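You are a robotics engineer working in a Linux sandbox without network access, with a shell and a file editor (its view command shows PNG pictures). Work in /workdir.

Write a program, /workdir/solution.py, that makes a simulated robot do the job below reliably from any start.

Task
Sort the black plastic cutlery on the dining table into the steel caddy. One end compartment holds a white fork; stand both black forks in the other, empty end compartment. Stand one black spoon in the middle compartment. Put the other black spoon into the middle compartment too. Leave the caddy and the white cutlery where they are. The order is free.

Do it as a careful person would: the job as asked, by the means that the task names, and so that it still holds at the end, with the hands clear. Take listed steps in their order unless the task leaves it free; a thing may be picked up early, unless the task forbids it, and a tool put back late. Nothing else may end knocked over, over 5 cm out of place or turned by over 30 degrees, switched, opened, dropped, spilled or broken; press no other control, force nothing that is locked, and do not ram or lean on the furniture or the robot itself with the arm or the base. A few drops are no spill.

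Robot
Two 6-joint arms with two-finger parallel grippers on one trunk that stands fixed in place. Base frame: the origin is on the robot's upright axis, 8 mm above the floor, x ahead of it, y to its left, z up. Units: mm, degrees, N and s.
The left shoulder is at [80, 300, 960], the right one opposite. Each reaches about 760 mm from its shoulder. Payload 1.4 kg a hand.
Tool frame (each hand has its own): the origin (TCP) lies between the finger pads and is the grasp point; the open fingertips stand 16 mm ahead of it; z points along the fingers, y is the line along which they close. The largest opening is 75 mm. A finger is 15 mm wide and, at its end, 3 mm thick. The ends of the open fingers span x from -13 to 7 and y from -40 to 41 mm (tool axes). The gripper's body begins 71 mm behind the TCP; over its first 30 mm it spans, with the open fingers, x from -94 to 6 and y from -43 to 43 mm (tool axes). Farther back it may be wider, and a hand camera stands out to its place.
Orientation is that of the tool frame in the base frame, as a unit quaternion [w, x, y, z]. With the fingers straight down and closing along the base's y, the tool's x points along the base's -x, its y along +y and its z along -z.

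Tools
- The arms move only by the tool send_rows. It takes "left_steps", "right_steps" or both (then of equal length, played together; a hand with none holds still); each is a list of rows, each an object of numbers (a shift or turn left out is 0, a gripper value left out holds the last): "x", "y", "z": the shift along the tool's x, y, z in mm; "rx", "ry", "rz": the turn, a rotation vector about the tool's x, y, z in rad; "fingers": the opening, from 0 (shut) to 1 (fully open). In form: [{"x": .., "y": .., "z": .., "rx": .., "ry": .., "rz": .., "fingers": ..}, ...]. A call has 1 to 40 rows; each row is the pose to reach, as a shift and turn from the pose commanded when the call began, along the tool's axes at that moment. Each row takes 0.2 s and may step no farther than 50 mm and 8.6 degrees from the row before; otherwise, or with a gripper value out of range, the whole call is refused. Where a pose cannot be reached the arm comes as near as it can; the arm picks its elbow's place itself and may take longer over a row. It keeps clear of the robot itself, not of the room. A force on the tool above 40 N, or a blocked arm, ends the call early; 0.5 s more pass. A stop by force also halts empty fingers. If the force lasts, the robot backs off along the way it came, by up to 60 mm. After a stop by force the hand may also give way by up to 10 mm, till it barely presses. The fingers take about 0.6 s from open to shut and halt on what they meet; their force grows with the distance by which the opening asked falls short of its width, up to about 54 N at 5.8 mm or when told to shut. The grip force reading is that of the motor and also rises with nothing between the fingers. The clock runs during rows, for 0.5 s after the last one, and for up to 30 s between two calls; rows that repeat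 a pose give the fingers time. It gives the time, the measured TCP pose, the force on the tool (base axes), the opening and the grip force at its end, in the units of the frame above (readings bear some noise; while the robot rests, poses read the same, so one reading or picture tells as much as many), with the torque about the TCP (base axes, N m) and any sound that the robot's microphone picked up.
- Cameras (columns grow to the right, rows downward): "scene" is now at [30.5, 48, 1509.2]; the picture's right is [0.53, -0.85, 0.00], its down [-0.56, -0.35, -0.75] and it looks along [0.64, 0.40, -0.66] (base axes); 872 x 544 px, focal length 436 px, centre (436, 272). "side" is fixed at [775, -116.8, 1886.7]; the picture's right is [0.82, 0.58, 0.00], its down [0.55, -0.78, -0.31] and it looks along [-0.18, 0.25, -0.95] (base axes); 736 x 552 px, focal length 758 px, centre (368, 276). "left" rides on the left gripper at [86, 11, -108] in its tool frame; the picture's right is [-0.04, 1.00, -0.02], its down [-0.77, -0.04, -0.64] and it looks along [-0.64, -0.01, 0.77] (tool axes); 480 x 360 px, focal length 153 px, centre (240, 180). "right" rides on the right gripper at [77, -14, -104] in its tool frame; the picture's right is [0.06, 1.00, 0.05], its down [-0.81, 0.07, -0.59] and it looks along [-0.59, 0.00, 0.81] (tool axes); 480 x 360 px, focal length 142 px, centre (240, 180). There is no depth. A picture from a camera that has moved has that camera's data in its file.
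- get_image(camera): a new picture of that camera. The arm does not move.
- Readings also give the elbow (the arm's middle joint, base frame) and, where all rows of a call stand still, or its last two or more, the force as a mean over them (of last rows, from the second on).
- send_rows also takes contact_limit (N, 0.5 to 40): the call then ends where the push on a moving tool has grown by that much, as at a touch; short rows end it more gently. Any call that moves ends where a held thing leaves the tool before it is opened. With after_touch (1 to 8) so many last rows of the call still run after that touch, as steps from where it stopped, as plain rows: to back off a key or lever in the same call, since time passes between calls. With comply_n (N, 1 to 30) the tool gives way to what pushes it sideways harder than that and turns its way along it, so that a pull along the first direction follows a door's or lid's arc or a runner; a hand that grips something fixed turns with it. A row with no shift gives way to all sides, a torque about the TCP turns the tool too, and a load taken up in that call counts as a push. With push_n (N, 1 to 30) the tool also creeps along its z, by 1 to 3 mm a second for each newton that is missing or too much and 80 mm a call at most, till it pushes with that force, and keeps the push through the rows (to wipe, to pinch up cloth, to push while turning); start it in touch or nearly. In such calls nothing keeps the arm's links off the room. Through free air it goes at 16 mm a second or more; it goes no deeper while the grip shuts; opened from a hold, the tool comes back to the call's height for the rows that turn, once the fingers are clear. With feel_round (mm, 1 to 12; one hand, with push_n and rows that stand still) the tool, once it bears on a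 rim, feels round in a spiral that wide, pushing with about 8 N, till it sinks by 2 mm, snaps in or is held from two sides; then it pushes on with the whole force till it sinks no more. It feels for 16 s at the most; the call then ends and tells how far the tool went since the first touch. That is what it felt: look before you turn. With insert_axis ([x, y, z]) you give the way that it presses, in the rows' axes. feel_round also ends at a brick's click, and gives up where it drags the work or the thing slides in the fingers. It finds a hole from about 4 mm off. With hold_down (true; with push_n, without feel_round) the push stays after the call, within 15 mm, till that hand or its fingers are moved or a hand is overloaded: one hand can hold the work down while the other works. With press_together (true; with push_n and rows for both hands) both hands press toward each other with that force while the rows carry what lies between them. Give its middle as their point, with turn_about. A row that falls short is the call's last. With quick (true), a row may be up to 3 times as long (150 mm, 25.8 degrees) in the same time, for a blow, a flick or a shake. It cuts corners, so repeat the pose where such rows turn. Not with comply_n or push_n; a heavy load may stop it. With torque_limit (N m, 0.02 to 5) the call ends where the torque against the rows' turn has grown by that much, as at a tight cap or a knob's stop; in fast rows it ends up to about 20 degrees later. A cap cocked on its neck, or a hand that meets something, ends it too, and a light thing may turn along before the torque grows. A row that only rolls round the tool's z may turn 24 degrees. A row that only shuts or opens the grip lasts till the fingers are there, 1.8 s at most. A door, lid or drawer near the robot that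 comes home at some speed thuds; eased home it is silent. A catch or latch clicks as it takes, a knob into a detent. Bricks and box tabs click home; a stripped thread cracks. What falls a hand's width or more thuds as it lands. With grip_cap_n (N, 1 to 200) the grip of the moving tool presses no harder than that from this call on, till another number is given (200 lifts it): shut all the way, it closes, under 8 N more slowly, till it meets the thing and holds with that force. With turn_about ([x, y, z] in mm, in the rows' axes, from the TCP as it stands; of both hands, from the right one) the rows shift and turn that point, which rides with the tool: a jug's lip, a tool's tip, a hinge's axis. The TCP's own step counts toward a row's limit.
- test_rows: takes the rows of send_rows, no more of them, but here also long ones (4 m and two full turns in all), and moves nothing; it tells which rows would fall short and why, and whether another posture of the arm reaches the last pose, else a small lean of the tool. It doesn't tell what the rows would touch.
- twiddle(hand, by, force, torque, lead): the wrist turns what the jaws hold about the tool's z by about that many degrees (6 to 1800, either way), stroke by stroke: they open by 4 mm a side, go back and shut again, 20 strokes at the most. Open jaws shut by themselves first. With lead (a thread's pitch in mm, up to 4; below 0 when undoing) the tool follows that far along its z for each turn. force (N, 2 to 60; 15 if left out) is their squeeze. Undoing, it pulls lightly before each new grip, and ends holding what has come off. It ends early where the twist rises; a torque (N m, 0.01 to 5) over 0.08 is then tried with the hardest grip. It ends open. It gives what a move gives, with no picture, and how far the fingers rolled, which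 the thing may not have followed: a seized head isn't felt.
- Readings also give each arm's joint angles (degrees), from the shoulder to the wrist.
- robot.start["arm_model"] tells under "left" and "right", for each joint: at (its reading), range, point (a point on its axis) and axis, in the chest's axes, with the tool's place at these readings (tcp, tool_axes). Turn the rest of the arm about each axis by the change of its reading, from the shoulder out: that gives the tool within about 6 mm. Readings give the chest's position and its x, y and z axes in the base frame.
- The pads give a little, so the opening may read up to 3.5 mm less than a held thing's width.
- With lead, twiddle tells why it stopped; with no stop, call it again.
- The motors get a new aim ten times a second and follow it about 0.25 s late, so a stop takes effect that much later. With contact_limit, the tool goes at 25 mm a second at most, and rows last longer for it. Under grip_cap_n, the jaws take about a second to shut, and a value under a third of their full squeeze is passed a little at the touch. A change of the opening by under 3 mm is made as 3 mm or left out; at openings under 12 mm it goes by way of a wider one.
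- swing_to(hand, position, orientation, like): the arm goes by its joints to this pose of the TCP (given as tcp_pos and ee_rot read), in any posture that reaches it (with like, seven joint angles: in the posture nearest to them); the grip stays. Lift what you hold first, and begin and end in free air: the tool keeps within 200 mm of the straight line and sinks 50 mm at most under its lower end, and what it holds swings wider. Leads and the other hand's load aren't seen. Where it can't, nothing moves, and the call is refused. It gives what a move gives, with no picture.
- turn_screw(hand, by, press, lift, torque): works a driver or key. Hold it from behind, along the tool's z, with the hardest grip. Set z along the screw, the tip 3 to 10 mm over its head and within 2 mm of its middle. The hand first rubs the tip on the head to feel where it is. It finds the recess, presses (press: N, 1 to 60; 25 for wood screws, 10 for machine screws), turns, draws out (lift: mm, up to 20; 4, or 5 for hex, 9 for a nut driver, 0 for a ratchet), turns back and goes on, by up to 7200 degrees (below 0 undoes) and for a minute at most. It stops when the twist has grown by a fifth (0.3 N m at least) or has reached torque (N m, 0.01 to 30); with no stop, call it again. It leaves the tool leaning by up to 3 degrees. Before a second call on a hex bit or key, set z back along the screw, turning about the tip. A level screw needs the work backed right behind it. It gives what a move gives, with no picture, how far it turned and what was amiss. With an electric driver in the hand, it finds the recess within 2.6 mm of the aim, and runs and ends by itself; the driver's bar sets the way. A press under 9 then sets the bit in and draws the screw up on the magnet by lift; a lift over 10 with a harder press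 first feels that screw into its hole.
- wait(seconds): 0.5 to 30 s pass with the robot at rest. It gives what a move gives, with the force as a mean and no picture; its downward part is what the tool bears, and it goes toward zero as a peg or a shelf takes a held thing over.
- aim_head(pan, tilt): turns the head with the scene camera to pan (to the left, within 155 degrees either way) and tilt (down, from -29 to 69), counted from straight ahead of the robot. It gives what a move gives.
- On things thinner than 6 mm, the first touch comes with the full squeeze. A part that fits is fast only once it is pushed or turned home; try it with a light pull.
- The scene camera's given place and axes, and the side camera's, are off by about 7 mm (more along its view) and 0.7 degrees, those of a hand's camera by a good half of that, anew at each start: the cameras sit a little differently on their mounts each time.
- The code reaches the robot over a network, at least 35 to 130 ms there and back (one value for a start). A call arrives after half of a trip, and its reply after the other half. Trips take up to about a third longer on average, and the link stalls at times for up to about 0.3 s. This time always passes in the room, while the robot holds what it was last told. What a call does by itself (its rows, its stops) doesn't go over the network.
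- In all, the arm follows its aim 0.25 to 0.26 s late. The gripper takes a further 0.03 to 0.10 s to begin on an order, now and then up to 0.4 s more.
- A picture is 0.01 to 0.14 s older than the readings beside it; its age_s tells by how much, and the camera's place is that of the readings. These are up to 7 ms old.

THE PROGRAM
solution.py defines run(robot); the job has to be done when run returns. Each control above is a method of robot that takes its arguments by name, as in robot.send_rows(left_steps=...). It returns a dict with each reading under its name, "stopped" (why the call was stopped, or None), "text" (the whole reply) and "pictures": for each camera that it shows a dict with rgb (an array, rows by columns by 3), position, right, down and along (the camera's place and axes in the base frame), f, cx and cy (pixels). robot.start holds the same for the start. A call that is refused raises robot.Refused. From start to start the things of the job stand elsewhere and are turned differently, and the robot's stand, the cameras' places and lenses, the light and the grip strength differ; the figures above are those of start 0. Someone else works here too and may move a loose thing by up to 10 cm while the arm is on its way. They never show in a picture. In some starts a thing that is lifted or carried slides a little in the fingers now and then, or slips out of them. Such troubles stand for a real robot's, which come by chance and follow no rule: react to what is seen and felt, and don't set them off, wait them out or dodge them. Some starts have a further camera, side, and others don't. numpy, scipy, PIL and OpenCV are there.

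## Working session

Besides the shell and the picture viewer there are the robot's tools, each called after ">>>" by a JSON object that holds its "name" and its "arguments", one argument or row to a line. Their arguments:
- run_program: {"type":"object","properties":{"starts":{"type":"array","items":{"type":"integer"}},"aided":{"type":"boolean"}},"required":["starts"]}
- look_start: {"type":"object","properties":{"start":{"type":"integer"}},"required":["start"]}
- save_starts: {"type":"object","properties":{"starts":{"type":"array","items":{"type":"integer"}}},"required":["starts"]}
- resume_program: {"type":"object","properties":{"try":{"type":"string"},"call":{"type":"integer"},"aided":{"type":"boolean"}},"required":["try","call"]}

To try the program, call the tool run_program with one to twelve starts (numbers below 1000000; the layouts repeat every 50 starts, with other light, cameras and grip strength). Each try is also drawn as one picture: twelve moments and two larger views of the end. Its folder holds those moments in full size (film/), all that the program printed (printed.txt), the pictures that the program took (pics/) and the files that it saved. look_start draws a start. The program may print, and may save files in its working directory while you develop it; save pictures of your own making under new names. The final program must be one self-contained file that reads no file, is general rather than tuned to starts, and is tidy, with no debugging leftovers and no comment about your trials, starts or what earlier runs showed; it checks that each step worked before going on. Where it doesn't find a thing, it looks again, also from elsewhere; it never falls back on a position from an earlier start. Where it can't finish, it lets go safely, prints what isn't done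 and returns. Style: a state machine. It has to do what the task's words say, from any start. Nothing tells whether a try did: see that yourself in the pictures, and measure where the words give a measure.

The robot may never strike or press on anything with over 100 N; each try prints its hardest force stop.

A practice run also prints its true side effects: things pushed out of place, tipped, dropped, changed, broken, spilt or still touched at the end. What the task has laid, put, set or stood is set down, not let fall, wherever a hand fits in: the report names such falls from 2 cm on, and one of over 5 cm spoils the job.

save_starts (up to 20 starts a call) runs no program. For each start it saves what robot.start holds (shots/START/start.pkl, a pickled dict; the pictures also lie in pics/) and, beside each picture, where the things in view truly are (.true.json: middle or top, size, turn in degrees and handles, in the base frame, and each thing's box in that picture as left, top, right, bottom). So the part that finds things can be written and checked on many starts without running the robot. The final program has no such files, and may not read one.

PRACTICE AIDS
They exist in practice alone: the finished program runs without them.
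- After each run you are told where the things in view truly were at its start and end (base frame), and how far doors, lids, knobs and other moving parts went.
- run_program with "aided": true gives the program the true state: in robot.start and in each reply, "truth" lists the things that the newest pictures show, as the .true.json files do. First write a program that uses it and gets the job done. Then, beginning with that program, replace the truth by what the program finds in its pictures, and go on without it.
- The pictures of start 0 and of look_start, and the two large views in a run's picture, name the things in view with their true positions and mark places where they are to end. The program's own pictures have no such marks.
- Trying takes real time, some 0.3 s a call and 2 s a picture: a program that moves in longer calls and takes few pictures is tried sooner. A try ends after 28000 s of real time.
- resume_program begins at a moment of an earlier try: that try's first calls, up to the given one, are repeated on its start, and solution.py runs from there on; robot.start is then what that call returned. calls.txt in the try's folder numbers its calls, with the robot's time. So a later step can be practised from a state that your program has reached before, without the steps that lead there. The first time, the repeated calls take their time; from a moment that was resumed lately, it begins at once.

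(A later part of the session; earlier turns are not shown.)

```bash
cd /workdir && cat parts/80_sorter.py
```

```text
# ---------------------------------------------------------------- the state machine

class Sorter:
    """Each state does one step, checks it and returns the next state; a Setback leads to `recover`."""
    PARK = np.array([0.0, -22.0, 72.0, 0.0, 0.0, 0.0])  # hands up, out of the head camera's way
    MOST_GRASPS, MOST_SETBACKS = 24, 16

    def __init__(self, robot):
        self.robot, self.world = robot, World(robot)
        self.planner = Planner(self.world)
        self.head = np.array(robot.start["head pan, tilt"])
        self.calibrated = set()
        self.grip = self.spot = self.descent = None
        self.setbacks = []
        self.grasps = self.misses = self.unfound = 0

    @property
    def arm(self):
        return self.grip.arm

    @property
    def kind(self):
        return self.grip.piece.shape.kind

    def run(self):
        state = self.raise_arms
        while state:
            try:
                state = self.step(state)  # DEV
                continue  # DEV
                state = state()
            except (Setback, self.robot.Refused) as trouble:
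                print(f"{state.__name__}: {trouble}")
                self.setbacks.append(str(trouble))
                state = self.recover if len(self.setbacks) < self.MOST_SETBACKS + 8 else self.report

    def raise_arms(self):
        for arm in self.world.arms.values():
            raised = arm.angles.copy()
            raised[1] = max(raised[1] - 25, self.PARK[1])
            arm.follow(np.vstack([np.linspace(arm.angles, raised, 10), np.linspace(raised, self.PARK, 30)]))
        return self.survey

    def survey(self):
        world = self.world
        world.lying, world.top = [], None
        for view in self.viewpoints():
            if world.top is None and not world.locate_caddy(view):
                continue
            top = world.locate_pieces(view)
            world.map_table(world.top or top)
            if world.missing() <= (self.unfound if world.lying else 0):
                break
        self.unfound = max(world.missing(), 0)
        return self.choose if world.lying else self.report

    def choose(self):
        """Pick the next move; the farther compartment is filled first, while the way to it is open."""
        if self.grasps >= self.MOST_GRASPS or len(self.setbacks) >= self.MOST_SETBACKS:
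            return self.report
        shapes = [shape for shape in SHAPES if any(piece.shape is shape for piece in self.world.lying)]
        shapes.sort(key=lambda shape: -norm((self.world.frame("caddy") @ shift(Caddy.MIDDLE[shape.kind]))[:2, 3]))
        for limit, shape in itertools.product((80.0, 250.0, np.inf), shapes):
            cost, grip, self.spot = self.planner.choose(shape)
            if cost < limit:
                self.grip = grip
                self.cost = cost  # DEV
                return self.approach if self.arm in self.calibrated else self.calibrate
        return self.report

    def calibrate(self):
        """Learn the arm's errors and the table's height from two more views of the caddy."""
        for steepness in (70, 40):
            self.look_at_caddy(steepness)
        self.calibrated.add(self.arm)
        return self.choose

    def approach(self):
        """Go down over the piece in three stages, finding it anew at each."""
        world, arm, piece = self.world, self.arm, self.grip.piece
        planned = piece.shape
        self.grasps += 1
        self.planner.failed.append((planned, self.grip))  # until it has worked
        for height in (110, 45):
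            above = self.planner.lifted(arm, world.pose(piece) @ self.grip.pose, height)
            self.travel(arm, arm.angles_for(above), self.grip.width + Planner.SPARE + 0.2 * (height - 45))
            self.look_at_piece(FACE_UP if planned in FACE_UP else FACE_DOWN)
            if piece.shape is not planned:
                return self.choose
        arm.settle(shift(z=Planner.HOVER) @ world.pose(piece) @ self.grip.pose, 3.0)
        self.look_at_piece([planned])
        return self.grasp if self.grip.width else self.rake

    def rake(self):
        arm, lies = self.arm, self.world.pose(self.grip.piece)
        arm.set_opening(0.0)
        self.touch_down(lies @ self.grip.pose, 13.0)
        arm.move(shift(*(self.spot - lies)[:2, 3], -3) @ arm.tool(), speed=40.0)
        return self.retire

    def grasp(self):
        world, arm, grip = self.world, self.arm, self.grip
        if self.touch_down(world.pose(grip.piece) @ grip.pose, 13.0):
            world.belief.measure(lambda: apply(arm.tool(), Gripper.tips(arm.opening))[:, 2].min() - world.table, 0, 1.2)
        world.take(grip)
        self.misses = 0
        arm.pinch()
        return self.lift

    def lift(self):
        self.feel_piece()
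        self.planner.failed.clear()
        self.withdraw(self.arm)
        self.check_held(self.world.look(self.arm.name))
        return self.carry if self.spot is None else self.lay_down

    def lay_down(self):
        world, arm = self.world, self.arm
        goal = shift(z=world.table - self.spot[2, 3]) @ self.spot @ self.grip.pose
        self.travel(arm, arm.angles_for(self.planner.lifted(arm, goal, 50)))
        self.feel_piece()
        arm.settle(shift(z=Planner.HOVER) @ goal, 4.0)
        self.touch_down(goal, 20.0)
        self.let_go()
        return self.retire

    def carry(self):
        self.check_held(self.look_at_caddy(45))
        self.plan_descent()
        self.travel(self.arm, self.arm.angles_for(self.descent[0]))
        return self.aim

    def aim(self):
        self.feel_piece()
        view = self.world.look("scene")
        if self.world.see(view, "caddy") == 0:
            raise Setback("the caddy is not where it was")
        self.world.see_held(self.world.look(self.arm.name))
        self.world.see(view, "held")
        self.plan_descent()
        self.arm.move(self.descent[0])
        self.arm.settle(self.descent[1], 3.0)
        return self.lower

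    def lower(self):
        arm, seat = self.arm, self.descent[-1]
        for goal in (*self.descent[2:], seat, seat):
            if arm.held_up() or arm.tool()[2, 3] < seat[2, 3] + 1.5:
                break
            arm.move(goal, speed=40.0)
            self.feel_piece()
        if arm.tool()[2, 3] > seat[2, 3] + 14:
            self.planner.blocked.append(self.world.in_caddy([self.grip.piece.shape.tip])[0, :2])
            raise Setback(f"the {self.kind} does not go down")
        return self.release

    def release(self):
        along = self.world.pose("held")[:3, 0]
        self.world.stand()
        self.planner.blocked.clear()
        self.let_go()
        self.arm.move(shift(*35 * along) @ self.arm.tool(), speed=40.0)
        self.arm.move(shift(z=15) @ self.arm.tool() @ shift(z=-30), speed=50.0)
        self.world.look(self.arm.name)  # DEV
        return self.retire

    def retire(self):
        for arm in self.world.arms.values():
            if not self.parked(arm):
                self.withdraw(arm)
                self.travel(arm, self.PARK)
        return self.survey

    def recover(self):
        world = self.world
        if world.top is None:
            return self.raise_arms
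        if world.held and (self.arm.opening < 1.5 or "left the tool" in self.setbacks[-1]):
            below = world.in_caddy(self.grip.piece.shape.spine[:7, :3]) * [1, 1, 0]
            if Caddy.room(below, Caddy.MIDDLE[self.kind]).min() > 0:  # it has slid into its compartment
                world.stand()
            self.let_go()
        if not world.held:
            return self.retire
        self.misses += 1
        if self.arm.tool()[2, 3] < world.table + 35 or self.misses > 5:
            self.let_go()
            return self.retire
        self.pull_out()
        if self.spot is None and self.misses < 3 and len(self.setbacks) < self.MOST_SETBACKS:
            return self.carry
        self.spot = self.planner.resting_place(self.grip)
        return self.lay_down

    def report(self):
        for kind, heads in self.world.standing.items():
            left = max(self.world.count(kind), 2) - len(heads)
            if left:
                print(f"Not done: {left} black {kind}(s) not put into the caddy.")

    # -- steps that several states share

    def viewpoints(self):
        """Pictures of the table: first from the head, then from other directions and from the hands."""
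        yield self.world.look("scene")
        for turn in ((20, 0), (-20, 0), (0, -12), (0, 12), (0, 0)):
            pan, tilt = np.clip(self.head + turn, (-150, -25), (150, 68)).tolist()
            self.robot.aim_head(pan=pan, tilt=tilt)
            self.world.belief.loosen(("scene", "mount"), [1, 1, 1, 0.2, 0.2, 0.2])
            yield self.world.look("scene")
        if self.world.top is None:
            return
        for arm, aside in itertools.product(self.world.arms.values(), (120, -120)):
            target = (self.world.pose("caddy") @ shift(y=aside))[:3, 3]
            self.travel(arm, self.planner.lookout(arm, target, 80))
            view = self.world.look(arm.name)
            self.world.see(view, "caddy")
            yield view
        self.travel(arm, self.PARK)

    def parked(self, arm):
        return np.abs(arm.angles - self.PARK).max() < 8

    def travel(self, arm, angles, opening=None):
        """Swing one arm to these joint angles, with the other one out of the way."""
        if arm.slack(angles) < -5:
            raise Setback("that is out of reach")
        for other in self.world.arms.values():
            if other is not arm and not self.parked(other):
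                other.follow(self.planner.route(other, self.PARK))
        arm.follow(self.planner.route(arm, angles), opening)

    def withdraw(self, arm):
        for height, speed in ((25, 50.0), (45, 80.0)):
            arm.move(self.planner.lifted(arm, arm.tool(), height), speed)

    def pull_out(self):
        """If the held piece is in the caddy, take it back up the way it came."""
        for goal in [] if self.descent is None else self.descent[::-1]:
            offset = goal[:3, 3] - self.arm.tool()[:3, 3]
            if offset[2] > 0 and norm(offset[:2]) < 40:
                self.arm.move(goal, speed=50.0)

    def touch_down(self, goal, window):
        """Lower the tool until it stalls within the window above the goal; False if it meets nothing."""
        arm = self.arm
        wanted = height = arm.tool()[2, 3] - goal[2, 3]
        while height - wanted < 4 + arm.give(arm.angles):
            if height < -9:
                return False
            wanted = min(wanted - 3.5, height - 2.5)
            arm.move(shift(z=wanted) @ goal)
            height = arm.tool()[2, 3] - goal[2, 3]
        if height > window:
            raise Setback("something is in the way of the fingers")
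        return True

    def let_go(self):
        self.arm.set_opening(max(self.arm.opening, self.grip.width) + Planner.RELEASE)
        self.world.held = self.descent = None

    def look_at_caddy(self, steepness):
        """A picture in which the hand's camera sees the caddy; tries other places if the first one fails."""
        world, arm = self.world, self.arm
        for angle in (steepness, 55, 80):
            self.travel(arm, self.planner.lookout(arm, (world.frame("caddy") @ shift(z=75))[:3, 3], angle))
            view = world.look(arm.name)
            if not world.held:
                world.see_fingers(view)
            if world.locate_caddy(view):
                for piece in world.lying:
                    world.see(view, piece)
                return view
        raise Setback("the hand does not see the caddy")

    def look_at_piece(self, shapes):
        view = self.world.look(self.arm.name)
        self.world.see_fingers(view)
        self.world.belief.loosen(self.grip.piece, [1.0, 1.0, 0.5])
        if not self.world.identify(view, self.grip.piece, shapes):
            raise Setback("the piece is not where it was")

    def feel_piece(self):
        if self.arm.opening < 1.5 or (self.spot is None and self.arm.opening < 0.5 * self.grip.width):
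            raise Setback(f"the fingers have no hold of the {self.kind}")

    def check_held(self, view):
        self.feel_piece()
        if self.spot is None and not self.world.see_held(view):
            raise Setback(f"the {self.kind} does not sit right in the fingers")

    def plan_descent(self):
        grip = np.linalg.inv(self.world.in_hand())
        cost, self.descent = self.planner.standing(self.arm, self.grip.piece.shape, grip, self.arm.opening)
        self.cost = cost  # DEV
        if cost > 80:
            raise Setback("the caddy cannot be reached with this grip")


def run(robot):
    Sorter(robot).run()
```

```bash
cd /workdir && cat parts/60_world.py parts/70_planner.py
```

```text
# ---------------------------------------------------------------- the world

@dataclass(eq=False)
class Piece:
    shape: Cutlery = None


@dataclass
class Grip:
    """A way to hold a piece; `pose` is the tool's in the piece's frame."""
    arm: Arm
    piece: Piece
    pose: np.ndarray
    width: float


class World:
    """What is known about the table and the things on it, and how pictures add to that."""
    PLATFORM = (-70, -405, 0), (155, 405, 893)

    def __init__(self, robot):
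        self.robot, self.belief = robot, Belief()
        self.belief.reset("table", [765.0, 1.0], [45.0, 0.07])  # any dining table's height; the things' scale
        self.belief.reset(("scene", "mount"), 0.0, [5, 5, 8, 0.5, 0.5, 0.5])
        self.arms = {name: Arm(robot, name, self.belief) for name in ("left", "right")}
        self.pieces, self.lying = [Piece() for _ in range(4)], []
        self.standing = {"fork": [], "spoon": []}  # the two sides of each one's head, in the caddy's frame
        self.held = None
        self.top = self.inland = self.bare = self.clutter = None

    @property
    def table(self):
        return self.belief["table"][0]

    @property
    def scale(self):
        return self.belief["table"][1]

    def pose(self, thing):
        """The pose of "caddy", of "held" or of a lying piece."""
        if thing == "held":
            return self.held.arm.tool() @ self.in_hand()
        x, y, yaw = self.belief[thing]
        return shift(x, y, self.table) @ spin("z", yaw)

    def frame(self, thing):
        return self.pose(thing) @ enlarge(self.scale)

    def in_hand(self):
        """The held piece's pose in the tool frame."""
        return Gripper.PAD @ from_six(self.belief["held"]) @ np.linalg.inv(self.held.pose @ Gripper.PAD)

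    def spine(self, piece):
        return place(self.pose(piece), piece.shape.spine * self.scale)

    def count(self, kind):
        """How many pieces of a kind are known, in the caddy and on the table."""
        return len(self.standing[kind]) + sum(piece.shape.kind == kind for piece in self.lying)

    def missing(self):
        return len(self.pieces) - sum(self.count(kind) for kind in self.standing)

    def take(self, grip):
        if self.missing() < 0:  # then the last one of this kind has not stayed in the caddy
            del self.standing[grip.piece.shape.kind][-1:]
        self.lying.remove(grip.piece)
        self.held = grip
        self.belief.reset("held", 0.0, [3, 0.7, 2, 4, 3, 3])

    def in_caddy(self, points):
        """Points of the held piece in the caddy's frame."""
        return apply(between(self.frame("caddy"), self.frame("held")), points)

    def stand(self):
        """Note where the held piece stands in the caddy."""
        shape = self.held.piece.shape
        head = shape.side(shape.head + 8) * [[1, 0.8, 0], [1, -0.8, 0]] + [0, 0, shape.MID_HEIGHT]
        self.standing[shape.kind].append(self.in_caddy(head)[:, :2])

    def clearance(self, balls, but=None):
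        """The least gap between each set of balls and anything that stands on or by the table."""
        points, scale = balls[..., :3], self.scale
        local = apply(np.linalg.inv(self.frame("caddy")), points)
        flat = local[..., :2]
        prisms = [(scale * Caddy.sideways(flat), Caddy.HEIGHT),
                  (scale * box_distance(flat, (Caddy.CELL - 15, -55), (Caddy.CELL + 15, 55)), 168.0),
                  (self.top.lookup(self.clutter, points).clip(-3), 30.0)]
        prisms += [(scale * (segment_distance(flat, *head) - 8), Caddy.FLOOR + 1.95 * shape.end)
                   for shape in (FORK, SPOON) for head in self.standing[shape.kind]]
        for spine in (self.spine(piece) for piece in self.lying if piece != but):
            prisms += [(segment_distance(points[..., :2], a[:2], b[:2]) - a[3], 12.0)
                       for a, b in (spine[[0, -1]], spine[[-3, -4]])]
        gaps = [prism_distance(sideways, scale * (local[..., 2] - height)) for sideways, height in prisms]
        return (np.min(gaps + [box_distance(points, *self.PLATFORM)], 0) - balls[..., 3]).min(-1)

    def camera(self, view):
        arm = self.arms.get(view.name)
        return (arm.tool() @ arm.camera if arm else view.given) @ from_six(self.belief[view.name, "mount"])

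    def look(self, camera):
        view = View(camera, self.robot.get_image(camera=camera)["pictures"][camera])
        view.pose = self.camera(view)
        return view

    def hidden(self, view, but=None):
        """Where in a picture the arms, the held piece and the caddy are in the way."""
        parts = [part for arm in self.arms.values() for part in arm.parts()[:-1 if arm.name == view.name else None]]
        if self.held and but != "held":
            parts.append(place(self.pose("held"), self.held.piece.shape.spine * self.scale))
        if but != "caddy":
            parts.append(place(self.frame("caddy"), Caddy.part()))
        for head in itertools.chain(*self.standing.values()):
            parts.append(place(self.frame("caddy"), np.array([(*side, z, 5) for side in head for z in (128, 160)])))
        return view.mask(parts)

    def fit(self, view, frame, outline, hidden, least=0.55):
        """How well the picture shows the outline near where it is expected; None if that is out of sight."""
        points = apply(frame(), outline.points)
        outline = outline[(sample(view.project(points)[None], hidden, 1.0)[0] == 0) & (view.depth(points) > 25)]
        if len(outline.points) < max(16, 0.25 * len(points)):
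            return None

        def pixels():
            return view.project(apply(frame(), outline.points), self.camera(view))

        found = self.belief.fit(Edges(view, outline, frame()), pixels, least)
        view.pose = self.camera(view)
        return found

    def see(self, view, thing):
        if thing == "caddy":
            outline = Caddy.outline(between(self.frame(thing), view.pose)[:3, 3])
        else:
            outline = (self.held.piece if thing == "held" else thing).shape.outline
        least = {"held": 0.55, "caddy": 0.5}.get(thing, 0.42)  # a shadow on the table may hide one side
        return self.fit(view, lambda: self.frame(thing), outline, self.hidden(view, but=thing), least)

    def see_fingers(self, view):
        arm = self.arms[view.name]
        return self.fit(view, arm.tool, Gripper.outline(arm.opening), view.mask([]))

    def see_held(self, view):
        """Follow the held piece, which may have slid a little or much in the fingers."""
        for slide in ([1.5, 0.2, 1, 1, 2, 1], [6, 0.5, 4, 5, 12, 4]):
            self.belief.loosen("held", slide)
            if self.see(view, "held"):
                return True
        return False

    def identify(self, view, piece, shapes):
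        """Give a piece on the table the shape that fits best; returns how well it does."""
        before, trials = self.belief.save(), []
        for piece.shape in shapes:
            self.belief.restore(before)
            view.pose = self.camera(view)
            share = self.see(view, piece) or 0.0
            others = self.count(piece.shape.kind) - (piece in self.lying)
            expected = 0.05 * (others < 2) + 0.06 * (piece.shape in FACE_UP)
            trials.append((share + expected, share, piece.shape, self.belief.save()))
        _, share, piece.shape, after = max(trials, key=lambda trial: trial[0])
        self.belief.restore(after)
        view.pose = self.camera(view)
        return share

    def locate_caddy(self, view):
        """Find the caddy where it was, or else anywhere."""
        before, known = self.belief.save(), "caddy" in self.belief.blocks
        if known and self.see(view, "caddy"):
            return True
        found = find_caddy(view, self.table, self.hidden(view, but="caddy"))
        if found is None:
            return False
        turned = known and abs(wrap(found[2] - self.belief["caddy"][2])) > 90
        self.anchor(view, "caddy", found, Caddy.HEIGHT)
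        if not self.see(view, "caddy"):
            self.belief.restore(before)
            return False
        if turned or not (known or self.white_end_ahead(view)):
            self.belief.add("caddy", [0, 0, 180])
        return True

    def white_end_ahead(self, view):
        """Whether the brightest thing in the caddy's black opening is in the end that its x points to."""
        x, y = combinations(np.arange(36, 82, 1.5), np.arange(-38, 39, 1.5))
        opening = np.c_[x, y, 0 * x + Caddy.HEIGHT]
        opening = opening[Caddy.sideways(opening) < -6]
        pixels = view.project(apply(self.frame("caddy"), [opening, opening * [-1, 1, 1]]))
        ahead, behind = np.percentile(sample(pixels, view.gray, 0.0), 98, axis=1)
        self.ends = ahead, behind  # DEV
        return ahead > behind

    def anchor(self, view, thing, found, height):
        """Enter a thing found at x, y and yaw, tied to the ray on which its point at this height appears."""
        self.belief.reset(thing, found, [100, 100, 4])

        def pixel():
            return view.project(apply(self.frame(thing), [[0, 0, height]]), self.camera(view))[0]

        for axis, value in enumerate(pixel()):
            self.belief.measure(lambda: pixel()[axis], value, 3.0)

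    def locate_pieces(self, view):
        """Add the black pieces that the picture shows on the table to the known ones."""
        top = TopView(view, self.belief["caddy"], self.table + Cutlery.MID_HEIGHT, self.hidden(view))
        self.scores = []  # DEV
        for found, score in find_pieces(top, self.scale):
            piece = next((piece for piece in self.pieces if piece not in self.lying), None)
            known = any(norm(self.belief[other][:2] - found[:2]) < 15 for other in self.lying)
            if not piece or known or min(norm(arm.root[:2] - found[:2]) for arm in self.arms.values()) > 880:
                continue
            before = self.belief.save()
            self.anchor(view, piece, found, Cutlery.MID_HEIGHT)
            share = self.identify(view, piece, SHAPES)
            if score + share > 1.65:
                self.lying.append(piece)
            else:
                self.belief.restore(before)
            self.scores.append((SHAPES.index(piece.shape), round(float(score), 2), round(float(share), 2)))  # DEV
        return top

    def map_table(self, top):
        known = np.zeros(top.seen.shape, bool)
        for ball in (ball for piece in self.lying for ball in self.spine(piece)):
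            known |= norm(top.points[..., :2] - ball[:2]) < ball[3] + 22
        self.top, (self.inland, self.bare, self.clutter) = top, top.free_space(known)


# ---------------------------------------------------------------- planning

def shortfall(value, wanted):
    """A cost that is 0 from the wanted value on, and 10 at zero."""
    return 10.0 * np.maximum(1.0 - value / wanted, 0.0) ** 2


class Planner:
    """Chooses poses and paths that an arm can reach and that keep clear of everything."""
    SPARE = 18.0  # how much wider than a piece the fingers open to take it
    RELEASE = 10.0  # and to let it go
    HOVER = 18.0

    def __init__(self, world):
        self.world = world
        self.failed = []  # shapes and grips that have come to nothing since the last success
        self.blocked = []  # places in the caddy's frame where the held piece would not go down

    def load(self, arm, opening=None):
        """The hand and what it holds, as balls in the tool frame."""
        world, parts = self.world, arm.hand_parts(arm.opening if opening is None else opening)
        if world.held and world.held.arm is arm:
            parts.append(place(world.in_hand(), world.held.piece.shape.spine * world.scale))
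        return np.vstack(parts)

    def strain(self, arm, poses, balls, gap, but=None):
        """The cost of each run of tool poses: it grows near joint limits and obstacles."""
        slack = arm.slack(arm.angles_for(poses)).min(-1)
        cost, reached = np.full(slack.shape, np.inf), slack > 1.0
        if reached.any():
            clearance = self.world.clearance(place(poses[reached], balls), but).min(-1)
            cost[reached] = shortfall(slack[reached], 12.0) + shortfall(clearance, gap)
        return cost

    def route(self, arm, goal):
        """Joint angles on the way to the goal's, with the shoulder raised as far as needed."""
        share, lifts = np.linspace(0, 1, 41)[:, None], np.array([0, 3, 6, 10, 15, 22, 30, 40])
        paths = arm.angles + share * (goal - arm.angles) + np.zeros((len(lifts), 1, 1))
        paths[..., 1] -= lifts[:, None] * np.sin(np.pi * share.T) ** 0.7
        paths[..., 1] = np.maximum(paths[..., 1], min(arm.angles[1], goal[1], -25.0))
        balls = place(arm.tool_at(paths), self.load(arm))
        gap = np.minimum(self.world.clearance(balls), (balls[..., 2] - balls[..., 3]).min(-1) - self.world.table)
        return paths[np.argmin(shortfall(gap, 45.0).sum(1) + 0.2 * lifts)]

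    def lifted(self, arm, pose, height):
        """A pose that high over this one, drawn back or tipped outward where the joints need it."""
        back, tip = combinations([0, 0.25, 0.5, 0.8], [0, 0.1, 0.2, 0.3])
        radial = shift(*pose[:3, 3]) @ spin("z", bearing(pose[:3, 3] - arm.root))
        poses = radial @ shift(-back * height, 0, height) @ spin("y", -tip * height) @ between(radial, pose)
        return poses[np.argmin(self.strain(arm, poses[:, None], self.load(arm), 25.0) + 2 * back + 5 * tip)]

    def lookout(self, arm, target, steepness):
        """Joint angles at which the hand's camera sees the target beside the fingers, about that steeply."""
        pitch, turn, aside, distance = combinations(np.arange(20, 101, 10), [-20, 0, 20], [-0.5, 0.5],
                                                    [260, 310, 370, 440, 520, 620, 750, 900])
        heading = bearing(target - arm.root) + turn - np.degrees(aside)
        offset = arm.camera[:3, 3] + distance[:, None] * unit(np.c_[0 * aside - 0.25, aside, 0 * aside + 1])
        poses = shift(*target) @ spin("z", heading) @ spin("y", 90 + pitch) @ shift(*-offset.T)
        cost = (3 * self.strain(arm, poses[:, None], self.load(arm), 70.0) + 0.03 * distance + 0.02 * np.abs(turn)
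                + 0.15 * np.abs(pitch - steepness) + 5 * shortfall(poses[:, 2, 3] - self.world.table - 130, 70.0))
        cost += 2 * shortfall(norm(poses[:, :3, 3] - arm.tool()[:3, 3]), 150.0)  # a new view tells more
        if self.world.held:  # stay over the table
            cost += shortfall(self.world.top.lookup(self.world.inland, (poses @ self.world.in_hand())[:, :3, 3]), 120.0)
        return arm.angles_for(poses[np.argmin(cost)])

    def grips(self, shape, x, turn, tilt, roll):
        """Tool poses in a piece's frame with the fingertips on the table, and what they cost."""
        _, half_width, height = shape.side(x) * self.world.scale
        turn, tilt, roll = combinations(turn, tilt, roll)
        poses = (shift(x * self.world.scale) @ spin("x", roll) @ spin("z", turn) @ spin("y", 180 + tilt)
                 @ np.linalg.inv(Gripper.PAD))
        poses[:, 2, 3] -= apply(poses, Gripper.tips(2 * half_width))[..., 2].min(1)
        skew = 2 * half_width * np.sin(np.radians(np.abs(roll))) / height
        cost, holds = 8 * skew + 0.02 * roll ** 2, skew < 0.8
        return poses[holds], 2 * half_width, cost[holds], tilt[holds]

    def grasp_strain(self, arm, piece, poses, width):
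        """The cost of going down to each of these tool poses, where only the fingertips may near the table."""
        hand = np.vstack(arm.hand_parts(width + self.SPARE))
        upper = place(poses, hand[hand[:, 2] < -30])
        return (self.strain(arm, np.stack([poses, shift(z=self.HOVER) @ poses], -3), hand, 12.0, but=piece)
                + 5 * shortfall((upper[..., 2] - upper[..., 3]).min(-1) - self.world.table, 14.0))

    def seats(self, shape, heading, side):
        """Poses in the caddy's frame, at scale 1, of a piece that stands in a near corner of its compartment.

        They are given for the tip of the handle. Its weight just tips the piece toward the hand, against the wall;
        with more lean it would slide on the smooth floor. The cost prefers free corners, met squarely.
        """
        middle, others = Caddy.MIDDLE[shape.kind], self.world.standing[shape.kind]
        lean = 3.8 + np.degrees((shape.tip[2] - shape.MID_HEIGHT) / shape.end)
        poses = shift(middle, 0, Caddy.FLOOR) @ spin("z", heading) @ spin("x", -3 * side) @ spin("y", -90 - lean)
        edges = shape.side(np.array([Caddy.DIVIDER, Caddy.HEIGHT]) - Caddy.FLOOR - shape.end - 2)
        touching = apply(poses, np.vstack([edges, edges * [1, -1, 1]]) - shape.tip)
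        shifts = combinations(np.arange(-20, 21, 1.0), np.arange(-28, 29, 1.0), [0]).T
        fits = Caddy.room(touching[:, None] + shifts[:, None], middle).min(-1) > 0.5
        corner = spin("z", heading + 135 * side)[:, :3, 0]
        poses[:, :3, 3] += shifts[np.argmax(np.where(fits, corner @ shifts.T, -np.inf), 1)]
        cost = 12 * np.sin(np.radians(2 * heading)) ** 2
        for head in others:
            cost += 5 * shortfall(norm(poses[:, :2, 3] - head.mean(0)), 40.0)
        for point in self.blocked:
            cost += 3 * shortfall(norm(poses[:, :2, 3] - point), 25.0)
        return poses, cost

    def standing(self, arm, shape, grip, width):
        """The best way down into the caddy with this grip: its cost and its tool poses."""
        world, scale = self.world, self.world.scale
        hand = np.vstack(arm.hand_parts(width + self.RELEASE))
        away = bearing((Caddy.MIDDLE[shape.kind], 0) - between(world.frame("caddy"), shift(*arm.root))[:2, 3])
        side, turn = combinations([1, -1], np.arange(-70, 71, 10))
        seats, cost = self.seats(shape, round(away, -1) + turn, side)
        cost += 0.03 * np.abs(turn)
        depth, slants = Caddy.HEIGHT - Caddy.FLOOR, np.array([0, 7, 14])
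        rise = np.array([depth + 45, depth + 12, depth - 22, depth - 55, 28, 10, 1])
        inward = 0.7 * np.outer(Caddy.MIDDLE[shape.kind] - seats[:, 0, 3], np.interp(rise, [28, depth - 22], [0, 1]))
        pieces = shift(inward[:, None], 0, rise) @ seats[:, None, None]
        pieces = pieces @ spin("y", -np.outer(slants, rise) / depth) @ shift(*-shape.tip)
        pieces, cost = pieces.reshape(-1, len(rise), 4, 4), np.add.outer(cost, 0.1 * slants).ravel()
        room = Caddy.room(apply(pieces, shape.outline.points), Caddy.MIDDLE[shape.kind]).min((1, 2))
        tools = enlarge(scale) @ pieces @ enlarge(1 / scale) @ grip
        balls = place(tools[:, -1], hand) / scale
        lowest = np.where(Caddy.sideways(balls) < 5, balls[..., 2] - balls[..., 3], np.inf).min(1)
        short = np.maximum(Caddy.HEIGHT + 3 - lowest, 0)  # where the hand would meet the rim first
        tools = world.pose("caddy") @ shift(z=np.maximum(rise[-1] + short[:, None] - rise, 0)) @ tools
        cost += self.strain(arm, tools, hand, 10.0) + shortfall(room + 6, 6.0) + 0.6 * short
        return cost.min(), tools[np.argmin(cost)]

    def head_grips(self, arm, shape):
        """Grips by which a piece can be stood in the caddy."""
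        poses, width, cost, tilt = self.grips(shape, shape.head, [0], [4, 10, 15, 20], [-8, -4, 0, 4, 8])
        for angle in np.unique(tilt):
            level = poses[tilt == angle][np.argmin(cost[tilt == angle])]
            cost[tilt == angle] += self.standing(arm, shape, level, width)[0] + 0.1 * (20 - angle)
        return poses[np.isfinite(cost)], width, cost[np.isfinite(cost)]

    def spots(self, piece):
        """Poses in which a piece could lie on bare table within reach."""
        world = self.world
        centres = world.top.points[::13, ::13][world.bare[::13, ::13] > 25]
        centres = centres[np.min([norm((centres - arm.root)[:, :2]) for arm in world.arms.values()], 0) < 640]
        poses = (shift(*centres[:, :2].T, world.table)[:, None] @ spin("z", np.arange(0, 360, 15))).reshape(-1, 4, 4)
        spines = place(poses, piece.shape.spine * world.scale)
        gap = np.minimum((world.top.lookup(world.bare, spines) - spines[..., 3]).min(-1),
                         world.clearance(spines, but=piece))
        return poses[gap > 15], shortfall(gap[gap > 15], 60.0)

    def resting_place(self, grip):
        """The nearest good pose in which to lay down what the hand holds."""
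        spots, cost = self.spots(grip.piece)
        cost += self.grasp_strain(grip.arm, grip.piece, spots @ grip.pose, grip.width)
        cost += 0.02 * norm(spots[:, :3, 3] - grip.arm.tool()[:3, 3])
        return spots[np.argmin(cost)] if np.isfinite(cost).any() else self.world.pose(grip.piece)

    def direct(self, piece, finals):
        """Options to take a piece by its head as it lies, each as (cost, grip, None)."""
        for arm, (poses, width, cost) in finals.items():
            cost = cost + self.grasp_strain(arm, piece, self.world.pose(piece) @ poses, width)
            yield from ((c, Grip(arm, piece, pose, width), None) for c, pose in zip(cost, poses))

    def detours(self, piece, finals):
        """Options to lay a piece where it is easier to take, each as (cost, grip, new pose)."""
        spots, crowding = self.spots(piece)
        values = [np.full(len(spots), np.inf)]
        for arm, (poses, width, cost) in finals.items():
            for k in np.argsort(cost)[:8]:
                slack = arm.slack(arm.angles_for(shift(z=self.HOVER) @ spots @ poses[k]))
                away = np.abs(norm(spots[:, :2, 3] - arm.root[:2]) - 430)
                values.append(cost[k] + np.where(slack > 4, shortfall(slack, 25.0), 40 + 0.1 * away))
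        values = np.min(values, 0) + crowding + 0.01 * norm(spots[:, :2, 3] - self.world.belief[piece][:2])
        for arm, x in itertools.product(self.world.arms.values(), (5.0, -30.0, piece.shape.head)):
            poses, width, cost, tilt = self.grips(piece.shape, x, [0, 180], [-45, -35, -22, -10, 0, 10, 20, 28],
                                                  [-25, -18, -10, 0, 10, 18, 25])
            cost += 0.15 * np.abs(tilt) + 0.08 * abs(x)
            cost += self.grasp_strain(arm, piece, self.world.pose(piece) @ poses, width)
            for k in (k for k in np.argsort(cost)[:8] if np.isfinite(cost[k])):
                slack = arm.slack(arm.angles_for(shift(z=self.HOVER) @ spots @ poses[k]))
                best = np.argsort(values + np.where(slack > 2, shortfall(slack, 12.0), np.inf))[:12]
                total = cost[k] + values[best] + self.grasp_strain(arm, piece, spots[best] @ poses[k], width)
                yield from ((c, Grip(arm, piece, poses[k], width), spot) for c, spot in zip(total, spots[best]))

    def rakes(self, piece):
        """Options to draw a far piece nearer with the shut fingers behind it, each as (cost, grip, new pose)."""
        world, lies = self.world, self.world.pose(piece)
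        arm = min(world.arms.values(), key=lambda arm: norm(lies[:3, 3] - arm.root))
        if norm(lies[:2, 3] - arm.root[:2]) < 600:
            return
        behind = np.sign((lies[:3, 3] - arm.root) @ lies[:3, 1])
        turn, tilt, roll = combinations(np.add.outer([0, 180], [-30, -15, 0, 15, 30]).ravel(),
                                        [-30, -15, 0, 15, 25], behind * np.arange(0, 57, 8))
        poses = (shift(8, behind * (14 + 0.15 * np.abs(roll))) @ spin("x", roll) @ spin("z", turn)
                 @ spin("y", 180 + tilt) @ shift(4, 0, -16))
        poses[:, 2, 3] -= apply(poses, Gripper.tips(0.0))[..., 2].min(1)
        strain = (self.grasp_strain(arm, piece, lies @ poses, 0.0) + 20 * (1 + poses[:, 2, 2])
                  + 10 * np.abs(poses[:, 0, 1]))
        grip = Grip(arm, piece, poses[np.argmin(strain)], 0.0)
        aside, length = combinations([-30, -15, 0, 15, 30], [40, 70, 100, 130, 160])
        ways = -behind * length[:, None] * (lies @ spin("z", aside))[:, :2, 1]
        paths = shift(*np.multiply.outer(ways.T, [0.25, 0.5, 0.75, 1.0])) @ lies
        spines = place(paths, piece.shape.spine * world.scale)
        cost = (strain.min() + self.grasp_strain(arm, piece, paths @ grip.pose, 0.0).max(1) + 0.1 * np.abs(aside)
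                + shortfall(world.clearance(spines, but=piece), 20.0).mean(1)
                + shortfall(world.top.lookup(world.inland, spines[:, -1]).min(1), 50.0) ** 2
                + 0.1 * np.abs(norm(paths[:, -1, :2, 3] - arm.root[:2]) - 520))
        yield from ((c, grip, path[-1]) for c, path in zip(cost, paths))

    def distrust(self, grip):
        return 4.0 * sum(other.arm is grip.arm and shape is grip.piece.shape
                         and steps_apart(other.pose, grip.pose, 20, 20) < 1 for shape, other in self.failed) ** 2

    def choose(self, shape):
        """The cheapest next move for the pieces of one shape, as (cost, grip, new pose or None)."""
        pieces = [piece for piece in self.world.lying if piece.shape is shape]
        finals = {arm: self.head_grips(arm, shape) for arm in self.world.arms.values()}
        ideal = min(np.min(cost, initial=np.inf) for _, _, cost in finals.values())
        best = np.inf, None, None
        for least, toll, options in ((0, 0, (self.direct(piece, finals) for piece in pieces)),
                                     (ideal + 12, 12, (self.detours(piece, finals) for piece in pieces)),
                                     (ideal + 25, ideal + 25, (self.rakes(piece) for piece in pieces))):
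            for cost, grip, spot in itertools.chain(*options) if best[0] > least else ():
                if cost + toll + self.distrust(grip) < best[0]:
                    best = cost + toll + self.distrust(grip), grip, spot
        return best
```

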